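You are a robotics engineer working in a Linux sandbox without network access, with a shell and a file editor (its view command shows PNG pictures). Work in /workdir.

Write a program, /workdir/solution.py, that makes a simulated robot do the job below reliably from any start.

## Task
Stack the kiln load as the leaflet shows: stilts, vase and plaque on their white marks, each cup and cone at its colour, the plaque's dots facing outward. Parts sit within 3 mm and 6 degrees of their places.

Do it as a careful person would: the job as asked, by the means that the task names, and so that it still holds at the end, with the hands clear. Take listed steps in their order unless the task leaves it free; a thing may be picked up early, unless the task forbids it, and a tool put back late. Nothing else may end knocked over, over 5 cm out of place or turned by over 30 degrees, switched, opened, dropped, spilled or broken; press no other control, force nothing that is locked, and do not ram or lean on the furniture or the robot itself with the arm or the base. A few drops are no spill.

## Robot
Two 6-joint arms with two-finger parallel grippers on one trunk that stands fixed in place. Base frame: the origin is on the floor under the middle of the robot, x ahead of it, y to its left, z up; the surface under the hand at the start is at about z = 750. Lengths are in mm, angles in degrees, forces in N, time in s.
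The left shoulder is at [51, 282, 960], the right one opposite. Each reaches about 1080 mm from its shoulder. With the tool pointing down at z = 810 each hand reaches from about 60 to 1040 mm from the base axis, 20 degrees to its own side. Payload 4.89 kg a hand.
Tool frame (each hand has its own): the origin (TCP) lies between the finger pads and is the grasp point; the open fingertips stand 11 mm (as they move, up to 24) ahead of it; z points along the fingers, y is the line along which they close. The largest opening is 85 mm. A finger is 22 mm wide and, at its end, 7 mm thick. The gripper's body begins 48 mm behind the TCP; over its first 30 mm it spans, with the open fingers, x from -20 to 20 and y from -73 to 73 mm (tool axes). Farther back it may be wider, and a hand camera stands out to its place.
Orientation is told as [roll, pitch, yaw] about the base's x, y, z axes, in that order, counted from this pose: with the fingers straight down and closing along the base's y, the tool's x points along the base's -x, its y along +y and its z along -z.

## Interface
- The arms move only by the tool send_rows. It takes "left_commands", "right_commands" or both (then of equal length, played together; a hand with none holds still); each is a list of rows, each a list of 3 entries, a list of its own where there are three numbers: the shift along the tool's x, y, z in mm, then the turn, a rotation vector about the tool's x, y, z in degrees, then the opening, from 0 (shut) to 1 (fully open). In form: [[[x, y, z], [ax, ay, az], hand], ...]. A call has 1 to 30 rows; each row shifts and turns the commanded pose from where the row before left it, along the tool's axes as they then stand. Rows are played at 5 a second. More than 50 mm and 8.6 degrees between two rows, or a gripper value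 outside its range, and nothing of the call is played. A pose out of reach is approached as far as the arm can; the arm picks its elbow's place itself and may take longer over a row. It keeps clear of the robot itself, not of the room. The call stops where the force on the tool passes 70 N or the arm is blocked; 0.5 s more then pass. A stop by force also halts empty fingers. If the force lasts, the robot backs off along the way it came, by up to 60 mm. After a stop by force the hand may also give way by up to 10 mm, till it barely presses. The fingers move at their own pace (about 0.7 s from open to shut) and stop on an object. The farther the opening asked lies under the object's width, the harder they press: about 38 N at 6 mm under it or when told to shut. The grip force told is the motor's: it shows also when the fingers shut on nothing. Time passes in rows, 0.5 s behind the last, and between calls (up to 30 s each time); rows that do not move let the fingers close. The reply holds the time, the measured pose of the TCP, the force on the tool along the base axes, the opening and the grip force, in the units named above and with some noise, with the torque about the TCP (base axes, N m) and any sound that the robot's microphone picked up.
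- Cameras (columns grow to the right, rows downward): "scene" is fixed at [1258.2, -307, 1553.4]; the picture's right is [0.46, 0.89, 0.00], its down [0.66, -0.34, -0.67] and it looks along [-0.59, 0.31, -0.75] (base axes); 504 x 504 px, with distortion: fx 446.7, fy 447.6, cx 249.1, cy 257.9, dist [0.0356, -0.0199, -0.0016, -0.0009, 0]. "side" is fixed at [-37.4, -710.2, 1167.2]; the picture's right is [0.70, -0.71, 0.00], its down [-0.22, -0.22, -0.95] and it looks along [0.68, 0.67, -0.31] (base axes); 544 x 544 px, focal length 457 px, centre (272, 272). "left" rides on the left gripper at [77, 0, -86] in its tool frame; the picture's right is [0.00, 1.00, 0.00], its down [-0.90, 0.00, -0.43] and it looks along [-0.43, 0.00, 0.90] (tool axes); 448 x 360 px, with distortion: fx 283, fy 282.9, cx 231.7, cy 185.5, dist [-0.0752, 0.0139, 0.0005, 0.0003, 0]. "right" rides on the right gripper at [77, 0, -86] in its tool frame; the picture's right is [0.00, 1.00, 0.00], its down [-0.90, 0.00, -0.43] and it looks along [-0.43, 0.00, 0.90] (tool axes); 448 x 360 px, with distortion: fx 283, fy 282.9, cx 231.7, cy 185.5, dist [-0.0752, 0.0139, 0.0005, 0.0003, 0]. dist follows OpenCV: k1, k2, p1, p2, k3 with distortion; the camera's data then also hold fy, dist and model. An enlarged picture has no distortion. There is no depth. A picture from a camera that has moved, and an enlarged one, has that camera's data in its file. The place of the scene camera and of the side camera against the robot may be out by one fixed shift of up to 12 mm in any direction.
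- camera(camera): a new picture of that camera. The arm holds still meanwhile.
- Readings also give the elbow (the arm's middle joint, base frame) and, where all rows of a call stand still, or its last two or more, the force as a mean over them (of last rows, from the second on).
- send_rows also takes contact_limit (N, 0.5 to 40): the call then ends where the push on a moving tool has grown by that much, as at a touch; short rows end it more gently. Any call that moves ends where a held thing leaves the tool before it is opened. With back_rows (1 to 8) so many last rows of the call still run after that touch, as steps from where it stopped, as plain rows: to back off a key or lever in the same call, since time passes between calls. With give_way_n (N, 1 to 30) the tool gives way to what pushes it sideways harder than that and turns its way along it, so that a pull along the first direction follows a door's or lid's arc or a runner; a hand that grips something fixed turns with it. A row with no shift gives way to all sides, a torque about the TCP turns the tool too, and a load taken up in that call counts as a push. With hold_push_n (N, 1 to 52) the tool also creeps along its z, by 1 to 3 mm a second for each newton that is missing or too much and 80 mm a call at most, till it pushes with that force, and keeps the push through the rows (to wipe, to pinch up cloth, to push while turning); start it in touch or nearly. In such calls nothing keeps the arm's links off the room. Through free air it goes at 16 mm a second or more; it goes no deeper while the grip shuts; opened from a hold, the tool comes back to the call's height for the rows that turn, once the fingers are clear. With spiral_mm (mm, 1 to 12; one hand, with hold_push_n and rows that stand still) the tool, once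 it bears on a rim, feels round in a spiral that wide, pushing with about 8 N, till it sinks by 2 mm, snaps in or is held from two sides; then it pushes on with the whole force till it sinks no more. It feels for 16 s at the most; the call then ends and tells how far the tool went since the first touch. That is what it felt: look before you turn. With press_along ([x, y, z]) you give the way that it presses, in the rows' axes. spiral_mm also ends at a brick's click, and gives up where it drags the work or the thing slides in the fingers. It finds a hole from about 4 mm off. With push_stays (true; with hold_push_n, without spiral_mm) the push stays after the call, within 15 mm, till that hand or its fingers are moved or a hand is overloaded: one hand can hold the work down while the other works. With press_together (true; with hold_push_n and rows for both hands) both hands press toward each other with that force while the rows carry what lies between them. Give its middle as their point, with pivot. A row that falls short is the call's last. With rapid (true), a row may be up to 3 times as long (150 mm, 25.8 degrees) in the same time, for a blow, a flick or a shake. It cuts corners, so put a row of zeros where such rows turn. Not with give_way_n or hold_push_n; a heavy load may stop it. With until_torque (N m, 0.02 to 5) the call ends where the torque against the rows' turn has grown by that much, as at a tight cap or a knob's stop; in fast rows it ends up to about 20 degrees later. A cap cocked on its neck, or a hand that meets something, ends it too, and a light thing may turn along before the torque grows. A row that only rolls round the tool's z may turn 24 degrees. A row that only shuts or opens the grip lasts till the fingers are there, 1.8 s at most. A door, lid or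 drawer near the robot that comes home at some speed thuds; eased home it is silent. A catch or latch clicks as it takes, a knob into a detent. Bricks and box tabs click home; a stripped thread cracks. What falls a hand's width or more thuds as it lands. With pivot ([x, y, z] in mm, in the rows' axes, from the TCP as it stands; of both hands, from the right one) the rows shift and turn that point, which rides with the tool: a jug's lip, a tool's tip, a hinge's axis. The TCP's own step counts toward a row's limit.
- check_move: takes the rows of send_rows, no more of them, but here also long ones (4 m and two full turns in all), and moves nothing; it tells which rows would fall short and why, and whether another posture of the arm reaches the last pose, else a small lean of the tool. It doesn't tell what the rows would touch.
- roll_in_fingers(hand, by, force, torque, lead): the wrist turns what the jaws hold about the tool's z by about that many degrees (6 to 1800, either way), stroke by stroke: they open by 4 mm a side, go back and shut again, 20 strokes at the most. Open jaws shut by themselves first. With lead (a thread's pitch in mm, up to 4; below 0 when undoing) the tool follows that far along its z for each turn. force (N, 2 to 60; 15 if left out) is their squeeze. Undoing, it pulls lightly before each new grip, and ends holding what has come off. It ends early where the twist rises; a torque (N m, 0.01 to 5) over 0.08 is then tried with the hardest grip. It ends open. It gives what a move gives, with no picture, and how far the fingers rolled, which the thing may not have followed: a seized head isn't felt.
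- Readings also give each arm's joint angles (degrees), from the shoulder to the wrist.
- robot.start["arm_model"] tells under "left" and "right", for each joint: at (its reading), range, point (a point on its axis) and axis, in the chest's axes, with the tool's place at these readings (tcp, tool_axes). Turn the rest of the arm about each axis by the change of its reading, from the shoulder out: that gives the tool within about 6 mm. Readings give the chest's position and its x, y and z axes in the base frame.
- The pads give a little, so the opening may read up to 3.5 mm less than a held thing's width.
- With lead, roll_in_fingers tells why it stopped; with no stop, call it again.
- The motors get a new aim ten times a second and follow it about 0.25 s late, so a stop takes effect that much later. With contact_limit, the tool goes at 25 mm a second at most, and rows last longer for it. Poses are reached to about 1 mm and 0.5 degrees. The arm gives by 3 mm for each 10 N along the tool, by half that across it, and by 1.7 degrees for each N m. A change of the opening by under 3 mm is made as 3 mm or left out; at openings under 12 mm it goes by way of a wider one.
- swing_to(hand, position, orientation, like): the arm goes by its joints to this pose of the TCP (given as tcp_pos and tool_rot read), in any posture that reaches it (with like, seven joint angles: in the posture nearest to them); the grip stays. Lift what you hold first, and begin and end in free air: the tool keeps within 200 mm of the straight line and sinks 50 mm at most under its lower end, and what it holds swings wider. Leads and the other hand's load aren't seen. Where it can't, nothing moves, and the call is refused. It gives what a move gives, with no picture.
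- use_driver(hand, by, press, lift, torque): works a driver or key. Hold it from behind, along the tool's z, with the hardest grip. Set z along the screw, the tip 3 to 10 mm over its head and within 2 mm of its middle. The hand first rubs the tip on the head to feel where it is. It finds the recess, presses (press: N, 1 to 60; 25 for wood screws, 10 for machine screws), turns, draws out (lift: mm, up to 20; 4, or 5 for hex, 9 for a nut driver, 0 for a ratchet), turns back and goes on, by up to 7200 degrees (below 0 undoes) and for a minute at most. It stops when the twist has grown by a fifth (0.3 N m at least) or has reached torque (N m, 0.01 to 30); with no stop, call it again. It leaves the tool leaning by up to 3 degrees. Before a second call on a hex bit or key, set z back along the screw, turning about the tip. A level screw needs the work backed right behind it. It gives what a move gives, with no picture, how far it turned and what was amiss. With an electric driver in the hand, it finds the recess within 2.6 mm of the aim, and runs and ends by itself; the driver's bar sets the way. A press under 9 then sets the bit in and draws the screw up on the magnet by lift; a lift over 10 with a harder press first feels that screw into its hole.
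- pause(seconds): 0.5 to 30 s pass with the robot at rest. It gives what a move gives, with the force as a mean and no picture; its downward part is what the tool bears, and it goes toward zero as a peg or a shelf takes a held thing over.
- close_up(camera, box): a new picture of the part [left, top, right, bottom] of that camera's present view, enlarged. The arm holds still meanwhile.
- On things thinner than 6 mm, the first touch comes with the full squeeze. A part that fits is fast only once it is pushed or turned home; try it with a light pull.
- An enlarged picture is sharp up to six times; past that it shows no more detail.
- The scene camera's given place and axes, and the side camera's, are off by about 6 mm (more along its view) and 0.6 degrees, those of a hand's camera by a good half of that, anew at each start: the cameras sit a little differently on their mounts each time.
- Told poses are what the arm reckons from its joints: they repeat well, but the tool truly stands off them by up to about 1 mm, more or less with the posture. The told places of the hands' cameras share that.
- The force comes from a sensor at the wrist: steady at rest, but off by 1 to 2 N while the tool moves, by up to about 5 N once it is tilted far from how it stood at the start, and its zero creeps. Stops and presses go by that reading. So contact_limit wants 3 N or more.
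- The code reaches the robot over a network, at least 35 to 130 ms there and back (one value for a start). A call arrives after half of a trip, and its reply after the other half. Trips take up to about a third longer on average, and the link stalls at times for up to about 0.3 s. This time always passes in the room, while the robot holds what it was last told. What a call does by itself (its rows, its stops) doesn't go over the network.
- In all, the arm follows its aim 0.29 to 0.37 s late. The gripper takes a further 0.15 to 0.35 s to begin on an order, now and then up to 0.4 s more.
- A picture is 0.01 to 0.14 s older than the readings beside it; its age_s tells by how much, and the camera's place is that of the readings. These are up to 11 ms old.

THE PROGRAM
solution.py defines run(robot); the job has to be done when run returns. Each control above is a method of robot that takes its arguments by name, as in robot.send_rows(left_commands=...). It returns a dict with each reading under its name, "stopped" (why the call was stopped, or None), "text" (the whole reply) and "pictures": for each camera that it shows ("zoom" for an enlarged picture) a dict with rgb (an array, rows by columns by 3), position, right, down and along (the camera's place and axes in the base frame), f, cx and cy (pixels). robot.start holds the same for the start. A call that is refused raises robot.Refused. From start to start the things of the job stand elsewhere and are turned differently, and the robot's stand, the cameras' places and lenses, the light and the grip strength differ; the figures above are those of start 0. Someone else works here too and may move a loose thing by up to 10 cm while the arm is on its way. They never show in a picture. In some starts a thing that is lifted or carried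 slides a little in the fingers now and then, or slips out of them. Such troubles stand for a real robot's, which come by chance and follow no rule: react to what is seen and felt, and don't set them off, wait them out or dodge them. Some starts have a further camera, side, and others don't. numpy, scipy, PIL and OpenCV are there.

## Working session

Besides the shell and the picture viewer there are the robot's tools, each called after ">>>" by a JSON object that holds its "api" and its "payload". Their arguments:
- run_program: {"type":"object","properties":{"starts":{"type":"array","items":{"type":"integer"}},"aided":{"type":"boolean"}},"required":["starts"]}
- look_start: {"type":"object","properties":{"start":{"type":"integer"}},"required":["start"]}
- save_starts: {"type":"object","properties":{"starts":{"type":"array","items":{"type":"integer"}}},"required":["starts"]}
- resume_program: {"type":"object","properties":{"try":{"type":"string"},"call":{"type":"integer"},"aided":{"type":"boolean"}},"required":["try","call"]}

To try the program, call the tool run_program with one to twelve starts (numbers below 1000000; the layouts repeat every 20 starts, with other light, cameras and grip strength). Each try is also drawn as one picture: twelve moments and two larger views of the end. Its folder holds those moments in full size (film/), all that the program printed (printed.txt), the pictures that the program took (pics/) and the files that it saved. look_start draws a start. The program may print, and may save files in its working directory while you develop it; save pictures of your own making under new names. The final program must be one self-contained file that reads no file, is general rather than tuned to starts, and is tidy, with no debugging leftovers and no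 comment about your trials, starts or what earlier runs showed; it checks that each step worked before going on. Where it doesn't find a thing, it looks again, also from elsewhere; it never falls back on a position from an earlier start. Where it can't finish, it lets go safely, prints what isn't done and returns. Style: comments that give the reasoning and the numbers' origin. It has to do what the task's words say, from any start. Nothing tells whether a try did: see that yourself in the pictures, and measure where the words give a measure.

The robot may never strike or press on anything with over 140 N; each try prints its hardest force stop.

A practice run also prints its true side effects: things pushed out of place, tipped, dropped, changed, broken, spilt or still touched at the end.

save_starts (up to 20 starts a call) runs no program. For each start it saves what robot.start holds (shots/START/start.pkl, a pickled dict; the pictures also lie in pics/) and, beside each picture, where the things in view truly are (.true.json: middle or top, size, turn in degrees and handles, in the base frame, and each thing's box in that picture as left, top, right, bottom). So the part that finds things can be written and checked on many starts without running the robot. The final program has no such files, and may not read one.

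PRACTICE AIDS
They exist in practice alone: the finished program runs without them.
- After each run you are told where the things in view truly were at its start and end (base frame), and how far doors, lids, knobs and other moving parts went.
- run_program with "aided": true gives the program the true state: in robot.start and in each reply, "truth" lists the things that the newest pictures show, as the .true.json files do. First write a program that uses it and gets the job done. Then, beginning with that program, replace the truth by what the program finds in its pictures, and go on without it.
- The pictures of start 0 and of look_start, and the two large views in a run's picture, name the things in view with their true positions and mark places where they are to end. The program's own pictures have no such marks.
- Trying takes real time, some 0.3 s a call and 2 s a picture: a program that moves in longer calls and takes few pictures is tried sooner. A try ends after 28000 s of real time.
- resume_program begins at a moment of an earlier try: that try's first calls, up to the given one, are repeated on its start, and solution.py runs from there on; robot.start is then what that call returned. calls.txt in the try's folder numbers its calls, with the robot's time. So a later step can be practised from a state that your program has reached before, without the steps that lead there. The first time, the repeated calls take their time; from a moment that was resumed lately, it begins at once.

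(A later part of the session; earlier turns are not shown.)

View /workdir/runs/029_start128/film.png

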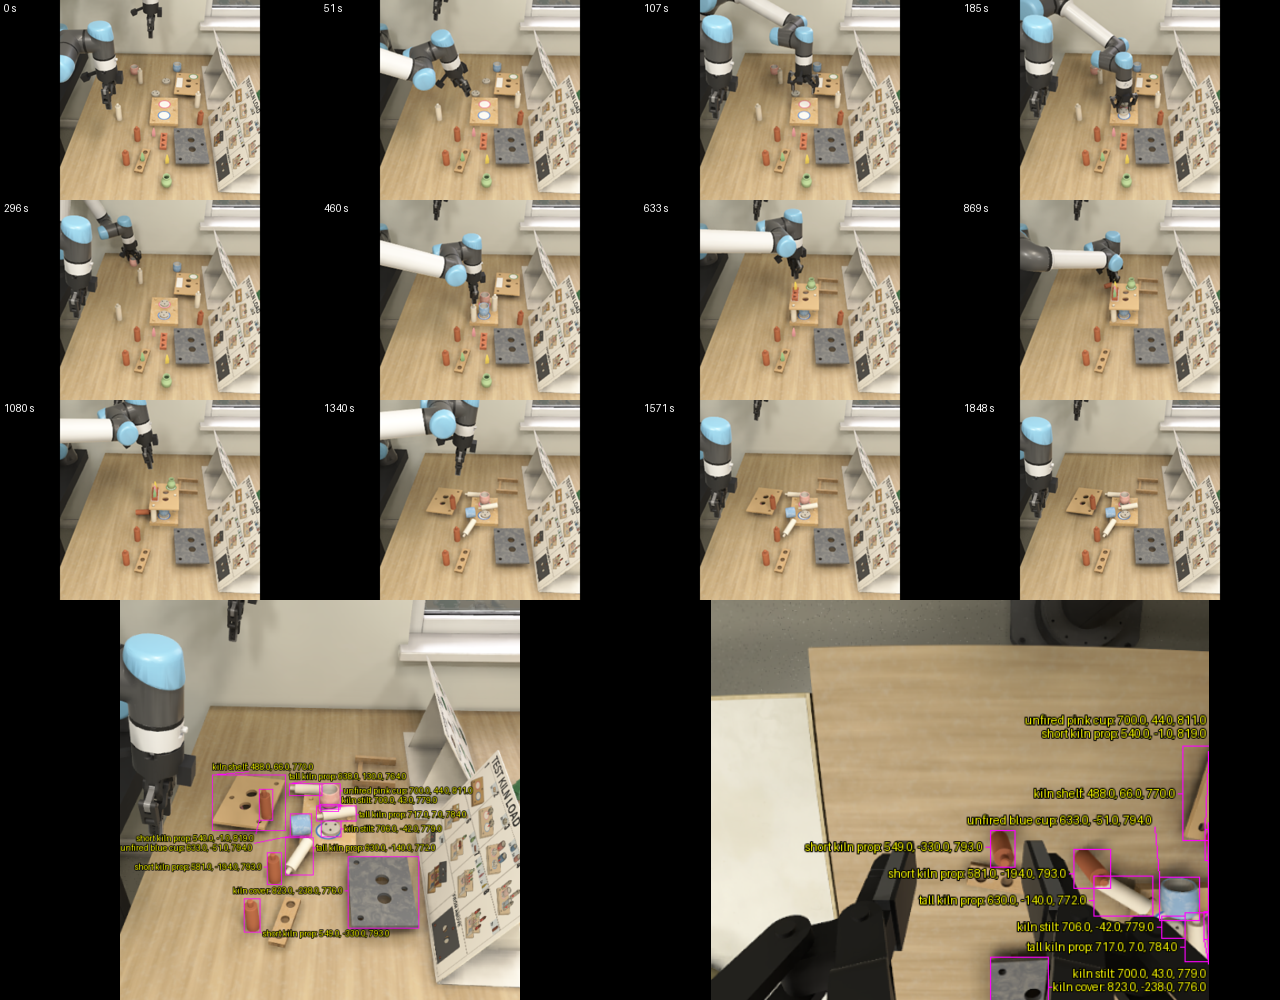

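```bash
cd /workdir && sed -n '240,470p' runs/029_start128/log.txt | sed 's/  */ /g' | cut -c1-190
```

```text
[346 657] down touched True off [ 1.2 -0.1 -0.3 -0.1 0.1 -0.2] force [0. 0. 0.8]
[350 661] measured pink cone q=0.95 moved [ 0.3 -1.3 0. 0. 0. 0. ]
[350 661] rests off 1.4 spin 0.0 [ 1. -1.]
[350 661] green cone
[350 661] plan right cost 12.8 lean 10 to 10 open 30
[352 666] measured green cone q=0.93 moved [ 1.4 0.6 0. 0. 0. -2. ]
[356 672] gripped q=0.98 opening 14.0 force [-0.2 0.3 0.3] moved [-0.1 0. 0. -0. -0. 1.2]
[358 678] in hand q=0.99 rival 0.99 open 14.0 change [-0. 0. -0.1 0. -0. 0.2]
[360 682] in hand q=0.99 rival 0.99 open 14.0 change [-0. 0. 0. 0. 0.1 0.1]
[361 682] base q=0.85 moved [1.2 1.2 0. 0. 0. 0.3]
[363 688] down touched True off [-0.2 -0.3 -0.1 0.1 0. -0.1] force [0.1 0.6 1.4]
[367 693] measured green cone q=0.95 moved [ 0.2 0.2 0. 0. 0. -0.5]
[367 693] rests off 0.2 spin 0.5 [ 0.2 -0.2]
[373 707] inspected shelf q=0.91 moved [-0. 0.]
[373 707] inspected vase q=0.76 off 0.3 spin 0.0 [ 0.1 -0.3]
[373 707] inspected plaque q=0.91 off 1.6 spin 0.5 [ 1.6 -0.5]
[373 707] inspected yellow cone q=0.92 off 0.3 spin 0.8 [-0.3 -0.1]
[373 707] inspected pink cone q=0.86 off 0.2 spin 0.7 [ 0.1 -0.1]
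[373 707] inspected green cone q=0.94 off 0.6 spin 1.6 [-0.5 -0.2]
[373 707] plaque
[373 707] plan left cost 25.7 lean 0 to 0 open 44
[376 717] measured plaque q=0.90 moved [ 0. 0.4 0. 0. 0. -0.5]
[380 722] gripped q=0.87 opening 30.0 force [-0.1 0.3 1.1] moved [ 0.3 0.3 0. 0. -0. -0.5]
[381 723] TRUE cone plaque [657.0, -1.0, 880.0] yaw -90.0 tilt 0
[381 723] TRUE yellow witness cone [654.0, 27.0, 905.0] yaw 150.0 tilt 0
[381 723] TRUE pink witness cone [653.0, 1.0, 905.0] yaw 30.0 tilt 0
[382 723] in hand q=0.83 rival 0.84 open 30.0 change [-0. 0. 0. -0.1 -0. -0. ]
[383 725] TRUE cone plaque [654.0, -1.0, 880.0] yaw -90.0 tilt 0
[383 725] TRUE yellow witness cone [650.0, 27.0, 905.0] yaw 151.0 tilt 0
[383 725] TRUE pink witness cone [650.0, 1.0, 905.0] yaw 31.0 tilt 0
[384 725] in hand q=0.78 rival 0.79 open 30.0 change [-0. -0. -0.1 0. 0.1 -0. ]
[385 725] base q=0.89 moved [-0.1 0.6 0. 0. 0. -0.3]
[386 727] TRUE yellow witness cone [650.0, 29.0, 902.0] yaw 150.0 tilt 0
[386 727] TRUE pink witness cone [650.0, 3.0, 902.0] yaw 31.0 tilt 0
[387 729] TRUE pink witness cone [651.0, 3.0, 897.0] yaw 31.0 tilt 0
[387 729] down touched True off [-0.3 0.9 -0.1 -0.4 0. 0.4] force [-0.2 0.2 1.4]
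[391 734] measured plaque q=0.81 moved [-0.9 -0.3 0. 0. 0. 0.4]
[391 734] rests off 1.3 spin 0.0 [0.3 1.3]
[398 752] inspected shelf q=0.86 moved [-0. 0.1]
[398 752] inspected vase q=0.78 off 0.3 spin 0.0 [ 0.1 -0.3]
[398 752] inspected plaque q=0.88 off 1.3 spin 0.5 [-0.4 1.2]
[398 752] inspected yellow cone q=0.94 off 0.3 spin 1.0 [-0.3 -0.1]
[398 752] inspected pink cone q=0.89 off 0.4 spin 0.7 [-0.4 -0.1]
[398 752] inspected green cone q=0.94 off 0.6 spin 1.6 [-0.5 -0.2]
[398 752] short prop
[398 752] plan right cost 5.6 lean 10 to 10 open 44
[400 757] measured short prop q=0.90 moved [1.8 0.8 0. 0. 0. 0. ]
[404 763] gripped q=0.86 opening 27.5 force [0.3 0.9 0.9] moved [-0.1 -0.1 0. 0. 0. 0. ]
[405 765] TRUE short kiln prop [848.0, -18.0, 764.0] yaw 31.0 tilt 90
[405 765] REPLY send_rows stopped in row 6 (right hand): the held thing left the tool; the commanded pose is now the measured one {"right joints allow a turn about the tool's z of": [160.0, 
[405 765] 
[405 765] TROUBLE Looking again, because the right arm was stopped: stopped in row 6 (right hand): the held thing left the tool; the commanded pose is now the measured one.
[432 805] confirm short prop 0.93
[432 805] confirm short prop 0.87
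[432 805] confirm cover 0.82
[438 818] inspected shelf q=0.89 moved [ 0.1 -0.2]
[438 818] inspected vase q=0.76 off 0.3 spin 0.0 [ 0. -0.3]
[438 818] inspected plaque q=0.92 off 1.3 spin 0.5 [-0.5 1.3]
[438 818] inspected yellow cone q=0.95 off 0.2 spin 0.6 [-0.2 -0.1]
[438 818] inspected pink cone q=0.91 off 0.3 spin 0.2 [-0.3 -0.1]
[438 818] inspected green cone q=0.94 off 0.4 spin 0.5 [-0.4 -0.2]
[438 818] leads [(0.73, array([849., -20., 764.])), (0.65, array([849., -20., 764.])), (0.61, array([846., -17., 764.])), (0.07, array([756., -27., 878.]))]
[444 834] NOTE studied short prop q=0.87 like 0.95 middle [849.3 -16.8 763.8] lean 90
[444 834] short prop
[444 834] None
[444 834] plan right cost 10.1 lean 0 to 0 open 44
[447 848] measured short prop q=0.83 moved [ 0.3 -0. -0.2 0. 0. -0. ]
[451 854] gripped q=0.78 opening 27.5 force [-0.2 0. 0.7] moved [ 0.1 -0. -0.2 0. 0. 0. ]
[451 854] NOTE sets aside short prop to [582.6 178.4 764. ] lean 90
[452 859] TRUE short kiln prop [621.0, 200.0, 967.0] yaw 112.0 tilt 89
[453 859] in hand q=0.82 rival 0.82 open 27.5 change [ 0. 0.1 -0. 1.1 -0.9 -0.1]
[454 867] TRUE short kiln prop [621.0, 199.0, 817.0] yaw 120.0 tilt 90
[455 869] TRUE short kiln prop [621.0, 199.0, 782.0] yaw 120.0 tilt 90
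[456 869] in hand q=0.81 rival 0.82 open 27.5 change [ 0. 0. -0. -0.6 0.1 -0. ]
[457 871] TRUE short kiln prop [621.0, 201.0, 769.0] yaw 120.0 tilt 90
[458 873] TRUE short kiln prop [621.0, 201.0, 764.0] yaw 120.0 tilt 90
[458 873] down touched True off [-0. 0.5 -0.1 -0.1 -0.1 0.1] force [0.3 0.6 0.9]
[468 896] NOTE studied short prop q=0.77 like 0.95 middle [620.4 199.7 763.9] lean 90
[468 896] plan left cost 17.0 lean 30 to 60 open 44
[470 904] measured short prop q=0.90 moved [ 0.1 0. 0.7 0. 0.1 -0. ]
[474 911] gripped q=0.86 opening 27.5 force [2. 2.8 0.8] moved [0.3 0. 0. 0. 0. 0. ]
[474 911] NOTE sets aside short prop to [540. 0. 750.] lean 0
[475 916] TRUE short kiln prop [541.0, -2.0, 897.0] yaw -18.0 tilt 0
[476 916] in hand q=0.90 rival 0.93 open 27.5 change [-0. 0. 0.3 0. -1.2 0. ]
[477 921] TRUE short kiln prop [542.0, -1.0, 812.0] yaw -18.0 tilt 0
[478 921] in hand q=0.90 rival 0.94 open 27.5 change [ 0. 0.1 -0. 0.2 -0.3 0. ]
[479 923] TRUE short kiln prop [542.0, -1.0, 798.0] yaw -19.0 tilt 1
[480 925] TRUE short kiln prop [542.0, -1.0, 793.0] yaw -19.0 tilt 1
[480 925] down touched True off [ 0.8 -0.2 -0.8 -0.1 0.2 -0.3] force [-5. -0.7 1.5]
[484 930] measured short prop q=0.71 moved [0.1 1.9 0. 0. 0. 0. ]
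[484 930] plan right cost 0.3 lean 0 to 0 open 44
[487 940] measured short prop q=0.89 moved [-0.7 -2.4 0. 0. 0. 0. ]
[491 946] gripped q=0.81 opening 28.1 force [0.1 0. 0.9] moved [-0.1 0. 0. 0. 0. 0. ]
[492 948] TRUE short kiln prop [595.0, -12.0, 770.0] yaw -72.0 tilt 81
[492 948] REPLY send_rows stopped in row 5 (right hand): the held thing left the tool; the commanded pose is now the measured one {"right joints allow a turn about the tool's z of": [170.0, 
[492 948] 
[492 948] TROUBLE Looking again, because the right arm was stopped: stopped in row 5 (right hand): the held thing left the tool; the commanded pose is now the measured one.
[519 986] confirm short prop 0.90
[519 986] confirm short prop 0.85
[519 986] confirm cover 0.83
[525 998] inspected shelf q=0.88 moved [0. 0.1]
[525 998] inspected vase q=0.75 off 0.3 spin 0.0 [ 0. -0.3]
[525 998] inspected plaque q=0.90 off 1.3 spin 0.5 [-0.5 1.3]
[525 998] inspected yellow cone q=0.94 off 0.2 spin 0.7 [-0.2 -0. ]
[525 998] inspected pink cone q=0.91 off 0.3 spin 0.1 [-0.3 -0.1]
[525 998] inspected green cone q=0.95 off 0.5 spin 0.6 [-0.5 -0.1]
[525 998] leads [(0.55, array([596., -16., 764.])), (0.52, array([594., -14., 764.])), (0.48, array([596., -10., 764.])), (0.31, array([561., -7., 764.]))]
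[531 1014] NOTE studied short prop q=0.84 like 0.94 middle [594.7 -12.2 770.2] lean 80
[531 1014] short prop
[531 1014] None
[531 1014] plan left cost 4.3 lean 20 to 10 open 44
[534 1031] measured short prop q=0.82 moved [ 0.9 0.1 -0.7 0. -0.4 -0.1]
[538 1037] gripped q=0.56 opening 27.5 force [-2. -0.8 1.3] moved [ 0.6 0. -0. 0. 0. 0. ]
[538 1037] NOTE sets aside short prop to [576.8 200. 764. ] lean 90
[539 1039] TRUE short kiln prop [599.0, -23.0, 771.0] yaw 82.0 tilt 81
[539 1039] REPLY send_rows stopped in row 5 (left hand): the held thing left the tool; the commanded pose is now the measured one {"left joints allow a turn about the tool's z of": [190.0, -
[539 1039] 
[539 1039] TROUBLE Looking again, because the left arm was stopped: stopped in row 5 (left hand): the held thing left the tool; the commanded pose is now the measured one.
[565 1076] confirm short prop 0.91
[565 1076] confirm short prop 0.87
[565 1076] confirm cover 0.85
[571 1089] inspected shelf q=0.87 moved [-0.1 0. ]
[571 1089] inspected vase q=0.78 off 0.4 spin 0.0 [ 0.1 -0.4]
[571 1089] inspected plaque q=0.91 off 1.2 spin 0.4 [-0.4 1.2]
[571 1089] inspected yellow cone q=0.94 off 0.2 spin 0.6 [-0.2 0. ]
[571 1089] inspected pink cone q=0.89 off 0.3 spin 0.8 [-0.3 -0.1]
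[571 1089] inspected green cone q=0.94 off 0.4 spin 1.7 [-0.4 -0.2]
[571 1089] leads [(0.64, array([598., -23., 764.])), (0.59, array([596., -23., 764.]))]
[577 1104] NOTE studied short prop q=0.80 like 0.94 middle [597.6 -23. 771.2] lean 81
[577 1104] short prop
[577 1104] None
[577 1104] plan left cost 4.3 lean 19 to 10 open 44
[580 1121] measured short prop q=0.85 moved [ 1. 0. -0.2 0. -0.4 -0.1]
[584 1128] gripped q=0.59 opening 27.5 force [-2.3 -0.5 1.4] moved [ 0.7 -0.1 0.4 0. 0. 0. ]
[584 1128] NOTE sets aside short prop to [576.8 200. 764. ] lean 90
[585 1130] REPLY send_rows stopped in row 6 (left hand): the held thing left the tool; the commanded pose is now the measured one {"left joints allow a turn about the tool's z of": [200.0, -
[585 1130] 
[585 1130] TROUBLE Looking again, because the left arm was stopped: stopped in row 6 (left hand): the held thing left the tool; the commanded pose is now the measured one.
[611 1166] confirm short prop 0.93
[611 1166] confirm short prop 0.85
[611 1166] confirm cover 0.83
[617 1179] inspected shelf q=0.88 moved [-0.1 0. ]
[617 1179] inspected vase q=0.76 off 0.4 spin 0.0 [ 0.1 -0.4]
[617 1179] inspected plaque q=0.90 off 1.2 spin 0.5 [-0.4 1.2]
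[617 1179] inspected yellow cone q=0.94 off 0.2 spin 0.6 [-0.1 0.1]
[617 1179] inspected pink cone q=0.90 off 0.3 spin 0.8 [-0.3 -0.1]
[617 1179] inspected green cone q=0.91 off 0.5 spin 1.2 [-0.4 -0.1]
[617 1179] leads [(0.63, array([595., -24., 764.])), (0.6, array([596., -26., 764.]))]
[623 1194] NOTE studied short prop q=0.79 like 0.94 middle [596.8 -24.4 770.9] lean 81
[623 1194] short prop
[623 1194] None
[623 1194] plan left cost 4.4 lean 19 to 10 open 44
[626 1211] measured short prop q=0.85 moved [ 0.9 0.1 -0.4 0. -0.4 -0.1]
[630 1218] gripped q=0.78 opening 27.5 force [-3. -1.4 0.9] moved [ 0.4 -0. 0.1 0. 0. 0. ]
[630 1218] NOTE sets aside short prop to [576.8 200. 764. ] lean 90
[631 1222] TRUE tall kiln prop [638.0, 130.0, 764.0] yaw 86.0 tilt 90
[631 1222] TRUE tall kiln prop [630.0, -140.0, 772.0] yaw -7.0 tilt 105
[631 1222] TRUE tall kiln prop [717.0, 7.0, 784.0] yaw -73.0 tilt 90
[631 1222] TRUE short kiln prop [622.0, 201.0, 968.0] yaw 90.0 tilt 91
[631 1222] TRUE kiln stilt [706.0, -42.0, 779.0] yaw 30.0 tilt 0
[631 1222] TRUE unfired blue cup [633.0, -51.0, 794.0] yaw 102.0 tilt 93
[631 1222] TRUE kiln shelf [488.0, 66.0, 770.0] yaw -100.0 tilt 178
[631 1222] TRUE unfired green vase [323.0, 21.0, 36.0] yaw -101.0 tilt 121
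[631 1222] TRUE cone plaque [526.0, 53.0, 758.0] yaw -92.0 tilt 180
[631 1222] TRUE yellow witness cone [457.0, 31.0, 754.0] yaw -108.0 tilt 89
[631 1222] TRUE pink witness cone [458.0, 55.0, 754.0] yaw -155.0 tilt 90
[632 1222] TRUE unfired green vase [316.0, 12.0, 29.0] yaw -53.0 tilt 77
[632 1222] in hand q=0.86 rival 0.86 open 27.5 change [-0. -0.1 -0. -3.6 0.3 0.2]
[633 1229] TRUE short kiln prop [621.0, 200.0, 821.0] yaw 91.0 tilt 90
[633 1229] TRUE unfired green vase [328.0, -12.0, 21.0] yaw 105.0 tilt 88
[635 1231] in hand q=0.84 rival 0.84 open 27.5 change [ 0. 0. 0.1 -0.4 0.2 0. ]
[637 1235] down touched True off [ 0.5 -0.5 0.2 0.1 0.1 0.2] force [-0.9 -0.2 1.4]
[646 1252] NOTE studied short prop q=0.83 like 0.96 middle [620.7 199.2 763.6] lean 90
[646 1252] plan left cost 17.0 lean 30 to 60 open 44
[648 1261] measured short prop q=0.79 moved [ 0.2 0. 0.7 0. 0.1 -0. ]
[652 1268] gripped q=0.86 opening 27.5 force [2.3 1.4 0.7] moved [ 0.4 -0. -0. 0. 0. 0. ]
[652 1268] NOTE sets aside short prop to [540. 0. 750.] lean 0
[654 1272] in hand q=0.90 rival 0.93 open 27.5 change [-0. 0. 0. 0.1 -0.7 -0. ]
[655 1277] TRUE short kiln prop [542.0, -1.0, 818.0] yaw 72.0 tilt 0
[656 1277] in hand q=0.91 rival 0.94 open 27.5 change [-0. -0.1 0. -0.2 -0. -0. ]
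[657 1279] TRUE kiln shelf [488.0, 66.0, 770.0] yaw -100.0 tilt 180
[657 1279] down touched True off [ 1.5 -0.9 24.1 -0.4 -0.3 -0.1] force [-5.3 -1.3 1.7]
[658 1280] TRUE short kiln prop [542.0, -1.0, 822.0] yaw 72.0 tilt 1
[660 1282] in hand q=0.91 rival 0.94 open 27.5 change [-0. 0.1 0. 0.1 0.2 -0. ]
[661 1283] down touched True off [-0. -0. 24.3 -0.1 -0. -0.2] force [-4.8 -0.1 2.8]
[664 1286] in hand q=0.91 rival 0.93 open 27.5 change [-0. 0. -0. 0. -0.1 -0. ]
[665 1288] down touched True off [ 0.8 -0.2 23.9 -0.1 -0.2 -0.1] force [-5.2 -0.8 2.3]
[668 1290] in hand q=0.92 rival 0.94 open 27.5 change [ 0. 0. 0. -0. -0. 0.]
[669 1292] down touched True off [ 0.1 -0.2 24.1 -0.2 0.1 0.1] force [-5.2 -0.2 2.3]
[672 1294] in hand q=0.90 rival 0.94 open 27.5 change [ 0. -0. -0. -0.1 0.2 -0. ]
[673 1296] down touched True off [-0.3 -0. 24. 0.1 0. -0. ] force [-5.5 -1. 2.3]
[676 1299] in hand q=0.90 rival 0.93 open 27.5 change [-0. 0. 0. 0. -0.1 0. ]
[677 1300] down touched True off [ 0.3 -0.4 24.1 -0.2 0. -0. ] force [-5.6 -0.9 2.7]
[678 1301] 
[678 1301] TROUBLE Looking again, because the short prop does not go down onto its seat.
[679 1303] TRUE short kiln prop [541.0, -1.0, 844.0] yaw 72.0 tilt 1
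[681 1308] TRUE short kiln prop [540.0, -1.0, 819.0] yaw 72.0 tilt 2
[706 1343] confirm short prop 0.90
[706 1343] confirm short prop 0.83
[706 1343] confirm cover 0.84
[712 1355] inspected shelf q=0.17 moved [ 2.5 -0.6]
[712 1355] NOTE inspected vase q=0.14
[712 1355] NOTE inspected plaque q=0.40
[712 1355] NOTE inspected yellow cone q=0.33
[712 1355] NOTE inspected pink cone q=0.38
[712 1355] NOTE inspected green cone q=0.25
[712 1355] leads [(0.49, array([540., -3., 795.])), (0.49, array([540., -3., 795.]))]
[718 1370] NOTE studied plaque q=0.30 like 0.51 middle [537.1 -3.8 816.8] lean 92
[725 1396] NOTE studied plaque q=0.27 like 0.01 middle [640.4 19.4 898.6] lean 96
[725 1396] leads [(0.09, array([ 612., -311., 775.])), (0.09, array([712., -89., 885.])), (0.09, array([712., -90., 885.])), (0.09, array([685., -82., 885.]))]
[731 1418] NOTE studied vase q=0.17 like 0.00 middle [714. 52.8 855.3] lean 23
[731 1418] leads [(0.14, array([ 688., -102., 891.])), (0.14, array([ 689., -101., 891.])), (0.13, array([ 688., -101., 891.])), (0.12, array([ 687., -101., 891.]))]
[738 1440] NOTE studied green cone q=0.31 like -0.00 middle [665.7 -21.9 889.9] lean 162
[738 1440] leads [(0.21, array([471., 43., 777.])), (0.09, array([ 942., -410., 777.])), (0.08, array([ 939., -349., 757.]))]
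[745 1461] NOTE studied pink cone q=0.30 like 0.04 middle [467.5 44.2 780.2] lean 27
[751 1477] NOTE studied pink cone q=0.26 like 0.01 middle [667.4 25.3 883.1] lean 156
[751 1477] leads [(0.13, array([479., 29., 777.])), (0.13, array([493., 27., 757.]))]
[757 1492] NOTE studied yellow cone q=0.32 like 0.00 middle [633.3 13.7 863.3] lean 6
[757 1492] leads [(0.64, array([538., -1., 793.])), (0.61, array([537., -3., 793.])), (0.02, array([646., 53., 878.]))]
[764 1512] NOTE studied short prop q=0.87 like 1.00 middle [538.9 -1.2 818.7] lean 1
[764 1512] 
[764 1512] TROUBLE Looking again, because the vase was not found.
[790 1554] confirm short prop 0.90
[790 1554] confirm short prop 0.84
[790 1554] confirm short prop 0.77
[790 1554] confirm cover 0.87
[796 1566] inspected shelf q=0.17 moved [ 2.4 -0.8]
[796 1566] leads []
[803 1584] NOTE studied plaque q=0.38 like 0.00 middle [672.3 23.9 835.5] lean 173
[803 1584] leads [(0.05, array([ 852., -430., 771.])), (0.05, array([ 880., -454., 777.])), (0.02, array([ 747., -409., 771.]))]
[809 1606] NOTE studied vase q=0.23 like 0.00 middle [708.3 41. 864.4] lean 22
```

```bash
cd /workdir && grep -n -A400 '\] vase$' runs/029_start133/log.txt | sed 's/  */ /g' | cut -d- -f2- | grep -v -E 'TRUE (short|kiln)' | cut -c1-150 | head -120; head -24 runs/029_start133/log.txt | grep -E 'calib|align'
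```

```text
150:[222 404] vase
[222 404] plan right cost 0.7 lean 0 to 0 open 56
[224 409] measured vase q=0.91 moved [0.9 0.8 0. 0. 0. 0. ]
[228 416] gripped q=0.76 opening 39.9 force [-0.4 0.2 3. ] moved [0.1 0.4 0. 0. 0. 0. ]
[229 421] TRUE unfired green vase [681.0, 68.0, 931.0] yaw 84.0 tilt 0
[230 421] in hand q=0.82 rival 0.82 open 39.9 change [ 0. -0.1 -0. 0.2 -0.1 -0. ]
[231 423] TRUE unfired green vase [682.0, 67.0, 907.0] yaw 84.0 tilt 0
[232 423] in hand q=0.80 rival 0.79 open 39.9 change [-0. -0. 0. 0. 0. 0.]
[233 423] base q=0.94 moved [ 0.3 0.6 0. 0. 0. -0.1]
[234 426] TRUE unfired green vase [683.0, 67.0, 895.0] yaw 84.0 tilt 0
[235 428] TRUE unfired green vase [683.0, 68.0, 890.0] yaw 84.0 tilt 0
[235 428] down touched True off [ 0.1 0.2 0.2 0.2 0.1 -0. ] force [-0.2 0.7 0.6]
[239 432] measured vase q=0.92 moved [0.6 0.1 0. 0. 0. 0. ]
[239 432] rests off 1.0 spin 0.0 [1. 0.1]
[239 432] plaque
[239 432] plan right cost 1.5 lean 0 to 0 open 44
[241 436] measured plaque q=0.94 moved [ -0.2 -0.8 0. 0. 0. 180. ]
[241 436] plan right cost 1.6 lean 0 to 0 open 44
[243 438] measured plaque q=0.94 moved [-0.1 0. 0. 0. 0. 0. ]
[247 443] gripped q=0.90 opening 30.0 force [-0.4 1. -0.1] moved [-0. 0.1 0. 0. 0. 0. ]
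[248 447] TRUE cone plaque [605.0, -1.0, 914.0] yaw -90.0 tilt 0
[249 447] in hand q=0.85 rival 0.85 open 30.0 change [-0. 0. -0.2 0. 0.2 -0. ]
[250 450] TRUE cone plaque [605.0, -1.0, 890.0] yaw -90.0 tilt 0
[251 450] in hand q=0.86 rival 0.86 open 30.0 change [ 0. 0. 0. 0. -0.1 0. ]
[252 450] base q=0.89 moved [-0.2 0.2 0. 0. 0. -0. ]
[253 452] TRUE cone plaque [605.0, -1.0, 877.0] yaw -90.0 tilt 0
[254 454] TRUE cone plaque [605.0, -1.0, 872.0] yaw -90.0 tilt 0
[254 454] down touched True off [-0.2 -0.2 0.3 -0.1 0.2 0. ] force [-0.5 0.4 0.6]
[258 459] measured plaque q=0.90 moved [ 0.5 -0.2 0. 0. 0. 0. ]
[258 459] rests off 0.3 spin 0.0 [ 0. -0.3]
[264 472] inspected shelf q=0.89 moved [ 0.1 -0. ]
[264 472] inspected vase q=0.77 off 0.6 spin 0.0 [ 0.6 -0.1]
[264 472] inspected plaque q=0.89 off 0.4 spin 0.0 [-0.4 -0.1]
[266 476] dots ['yellow', 'pink', 'green']
[266 476] yellow cone
[266 476] plan right cost 2.9 lean 10 to 10 open 30
[268 481] measured yellow cone q=0.93 moved [ 0.9 -0. 0. 0. 0. -8.1]
[268 481] plan right cost 2.8 lean 10 to 10 open 30
[270 485] measured yellow cone q=0.94 moved [0.2 0.2 0. 0. 0. 0.4]
[274 491] gripped q=0.91 opening 14.1 force [-0.3 0.3 0.4] moved [-0.1 -0.9 0. 0. 0. 1.7]
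[275 496] TRUE yellow witness cone [599.0, 31.0, 948.0] yaw 29.0 tilt 1
[276 496] in hand q=0.92 rival 0.96 open 14.1 change [ 0. -0.1 0. 0.5 0.2 1.3]
[277 498] TRUE yellow witness cone [600.0, 30.0, 925.0] yaw 30.0 tilt 0
[278 498] in hand q=0.91 rival 0.95 open 14.1 change [0. 0. 0. 0.1 0. 0.2]
[279 498] base q=0.91 moved [0. 0.3 0. 0. 0. 0. ]
[280 501] TRUE yellow witness cone [600.0, 31.0, 912.0] yaw 31.0 tilt 0
[281 504] TRUE yellow witness cone [600.0, 31.0, 897.0] yaw 31.0 tilt 0
[281 504] down touched True off [ 0. 0.2 -0.2 0.1 0.3 0. ] force [0. 0.5 1. ]
[285 509] measured yellow cone q=0.98 moved [0.3 0.4 0. 0. 0. 0.4]
[285 509] rests off 0.5 spin 0.4 [-0.5 -0.2]
[285 509] pink cone
[285 509] plan right cost 10.1 lean 10 to 10 open 30
[287 513] measured pink cone q=0.95 moved [ 0.4 -0.9 0. 0. 0. -1.9]
[291 519] gripped q=0.96 opening 14.1 force [-0.6 0.3 0.2] moved [ 0.5 -0.7 0. -0. 0. -1.2]
[292 524] TRUE pink witness cone [602.0, -3.0, 986.0] yaw 152.0 tilt 0
[293 524] in hand q=0.95 rival 0.95 open 14.1 change [ 0. 0.1 -0. -0.2 0.1 -1.3]
[294 528] TRUE pink witness cone [601.0, -4.0, 925.0] yaw 150.0 tilt 0
[295 528] in hand q=0.95 rival 0.95 open 14.1 change [-0. -0. 0. -0. -0. 0.1]
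[296 528] base q=0.84 moved [-0.1 -0.6 0. 0. 0. 0.3]
[297 530] TRUE pink witness cone [601.0, -5.0, 913.0] yaw 151.0 tilt 0
[298 534] TRUE pink witness cone [602.0, -4.0, 897.0] yaw 151.0 tilt 0
[298 534] down touched True off [ 0.2 -0.2 -0. -0. 0.2 -0.1] force [0.1 0.9 0.8]
[302 538] measured pink cone q=0.95 moved [-0.8 0.8 0. 0. 0. -0.3]
[302 538] rests off 1.1 spin 0.3 [ 0.3 -1.1]
[302 538] green cone
[302 538] plan right cost 11.7 lean 10 to 10 open 30
[304 542] measured green cone q=0.92 moved [ 0.5 0.7 0. 0. 0. -1.9]
[308 548] gripped q=0.92 opening 14.1 force [0. 1.1 0.1] moved [0.3 0.9 0. 0. 0. 0.4]
[310 553] in hand q=0.93 rival 0.95 open 14.1 change [ 0. 0.1 0.1 -0.3 0.2 -0.2]
[312 556] in hand q=0.92 rival 0.96 open 14.1 change [-0. -0. -0. -0. 0. 0.1]
[313 556] base q=0.75 moved [0.6 0.4 0. 0. 0. 0. ]
[315 562] down touched True off [ 0.5 0. -0.2 0.1 0. 0. ] force [-0.3 0.9 0.4]
[319 566] measured green cone q=0.96 moved [-0.1 -0.9 0. 0. 0. -0.4]
[319 566] rests off 0.9 spin 0.4 [ 0.4 -0.8]
[325 580] inspected shelf q=0.85 moved [ 0.1 -0. ]
[325 580] inspected vase q=0.77 off 0.6 spin 0.0 [ 0.6 -0.1]
[325 580] inspected plaque q=0.90 off 1.3 spin 0.6 [ 0.2 -1.3]
[325 580] inspected yellow cone q=0.89 off 0.5 spin 0.5 [-0.2 -0.5]
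[325 580] inspected pink cone q=0.86 off 0.5 spin 0.3 [-0.1 -0.5]
[325 580] inspected green cone q=0.91 off 0.4 spin 0.3 [-0.1 -0.4]
[325 580] short prop
[325 580] plan left cost 0.3 lean 0 to 0 open 44
[328 589] measured short prop q=0.90 moved [1.3 0.6 0. 0. 0. 0. ]
[332 596] gripped q=0.83 opening 27.7 force [-0.3 -1. 0.3] moved [0.3 0.8 0. 0. 0. 0. ]
[334 600] in hand q=0.88 rival 0.87 open 27.7 change [ 0. 0. 0. -0. 0.1 0. ]
[336 604] in hand q=0.88 rival 0.88 open 27.7 change [-0. 0. -0. 0. -0.1 -0. ]
[337 604] base q=0.91 moved [-0.4 0.3 0. 0. 0. -0.1]
[339 609] down touched True off [-0.3 0.2 0.2 0.1 -0.2 -0.3] force [-0.8 -0.6 0. ]
[343 614] measured short prop q=0.89 moved [-0.3 0. 0. 0. 0. 0. ]
[343 614] rests off 0.4 spin 0.0 [-0.1 0.3]
[343 614] short prop
[343 614] plan right cost 0.2 lean 0 to 0 open 44
[346 622] measured short prop q=0.89 moved [0.4 0.4 0. 0. 0. 0. ]
[350 629] gripped q=0.84 opening 27.7 force [ 0.1 1.1 -0.2] moved [-0.1 0.1 0. 0. 0. 0. ]
[352 633] in hand q=0.88 rival 0.88 open 27.7 change [-0. -0. -0. -0. 0.1 -0. ]
[354 637] in hand q=0.87 rival 0.88 open 27.7 change [ 0. 0. 0. 0. -0. 0.]
[355 637] base q=0.84 moved [ 0.2 0.1 0. 0. 0. -0. ]
[357 643] down touched True off [-0.1 -0.3 -0. 0. -0. -0.2] force [0.3 1.6 0.1]
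[361 647] measured short prop q=0.89 moved [-0.1 0.2 0. 0. 0. 0. ]
[361 647] rests off 0.2 spin 0.0 [-0.1 -0.1]
[361 647] short prop
[361 647] plan right cost 0.8 lean 0 to 0 open 44
[363 652] measured short prop q=0.89 moved [0.3 0.7 0. 0. 0. 0. ]
[367 659] gripped q=0.87 opening 28.1 force [0. 1.4 0.1] moved [0. 0.2 0. 0. 0. 0. ]
[369 663] in hand q=0.87 rival 0.88 open 28.1 change [-0. 0. -0. 0. 0.2 0. ]
[371 665] in hand q=0.88 rival 0.89 open 28.1 change [-0. 0. 0. 0. -0. 0.]
[372 665] base q=0.80 moved [-0.2 -0.2 0. 0. 0. -0.1]
[374 671] down touched True off [ 0.2 0.1 0. -0.1 -0.2 0.4] force [-0.3 1.3 0.5]
[378 675] measured short prop q=0.87 moved [ 0.1 -0. 0. 0. 0. 0. ]
[378 675] rests off 0.4 spin 0.0 [-0.3 0.3]
[384 687] inspected shelf q=0.82 moved [-0.1 0.2]
[384 687] inspected vase q=0.76 off 0.7 spin 0.0 [ 0.6 -0.1]
[384 687] inspected plaque q=0.90 off 1.4 spin 0.6 [ 0.3 -1.3]
[384 687] inspected yellow cone q=0.90 off 0.5 spin 1.0 [-0.2 -0.5]
[384 687] inspected pink cone q=0.84 off 0.5 spin 0.9 [-0.1 -0.5]
[384 687] inspected green cone q=0.90 off 0.5 spin 0.1 [-0.1 -0.5]
[384 687] inspected short prop q=0.92 off 0.2 spin 0.0 [-0.2 0.1]
[384 687] inspected short prop q=0.87 off 0.5 spin 0.0 [-0.3 -0.4]
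[384 687] inspected short prop q=0.91 off 0.5 spin 0.0 [ 0.2 -0.4]
[384 687] cover
[38 60]    aligned [ 76.8   0.1 -85.4   0.5  -1.    0.1]
[38 60] right camera calibrated; its views agree within 0.2 mm
[51 88]    aligned [ 76.8   0.1 -86.   -0.1   0.2  -0.8]
[51 88] left camera calibrated; its views agree within 0.3 mm
```

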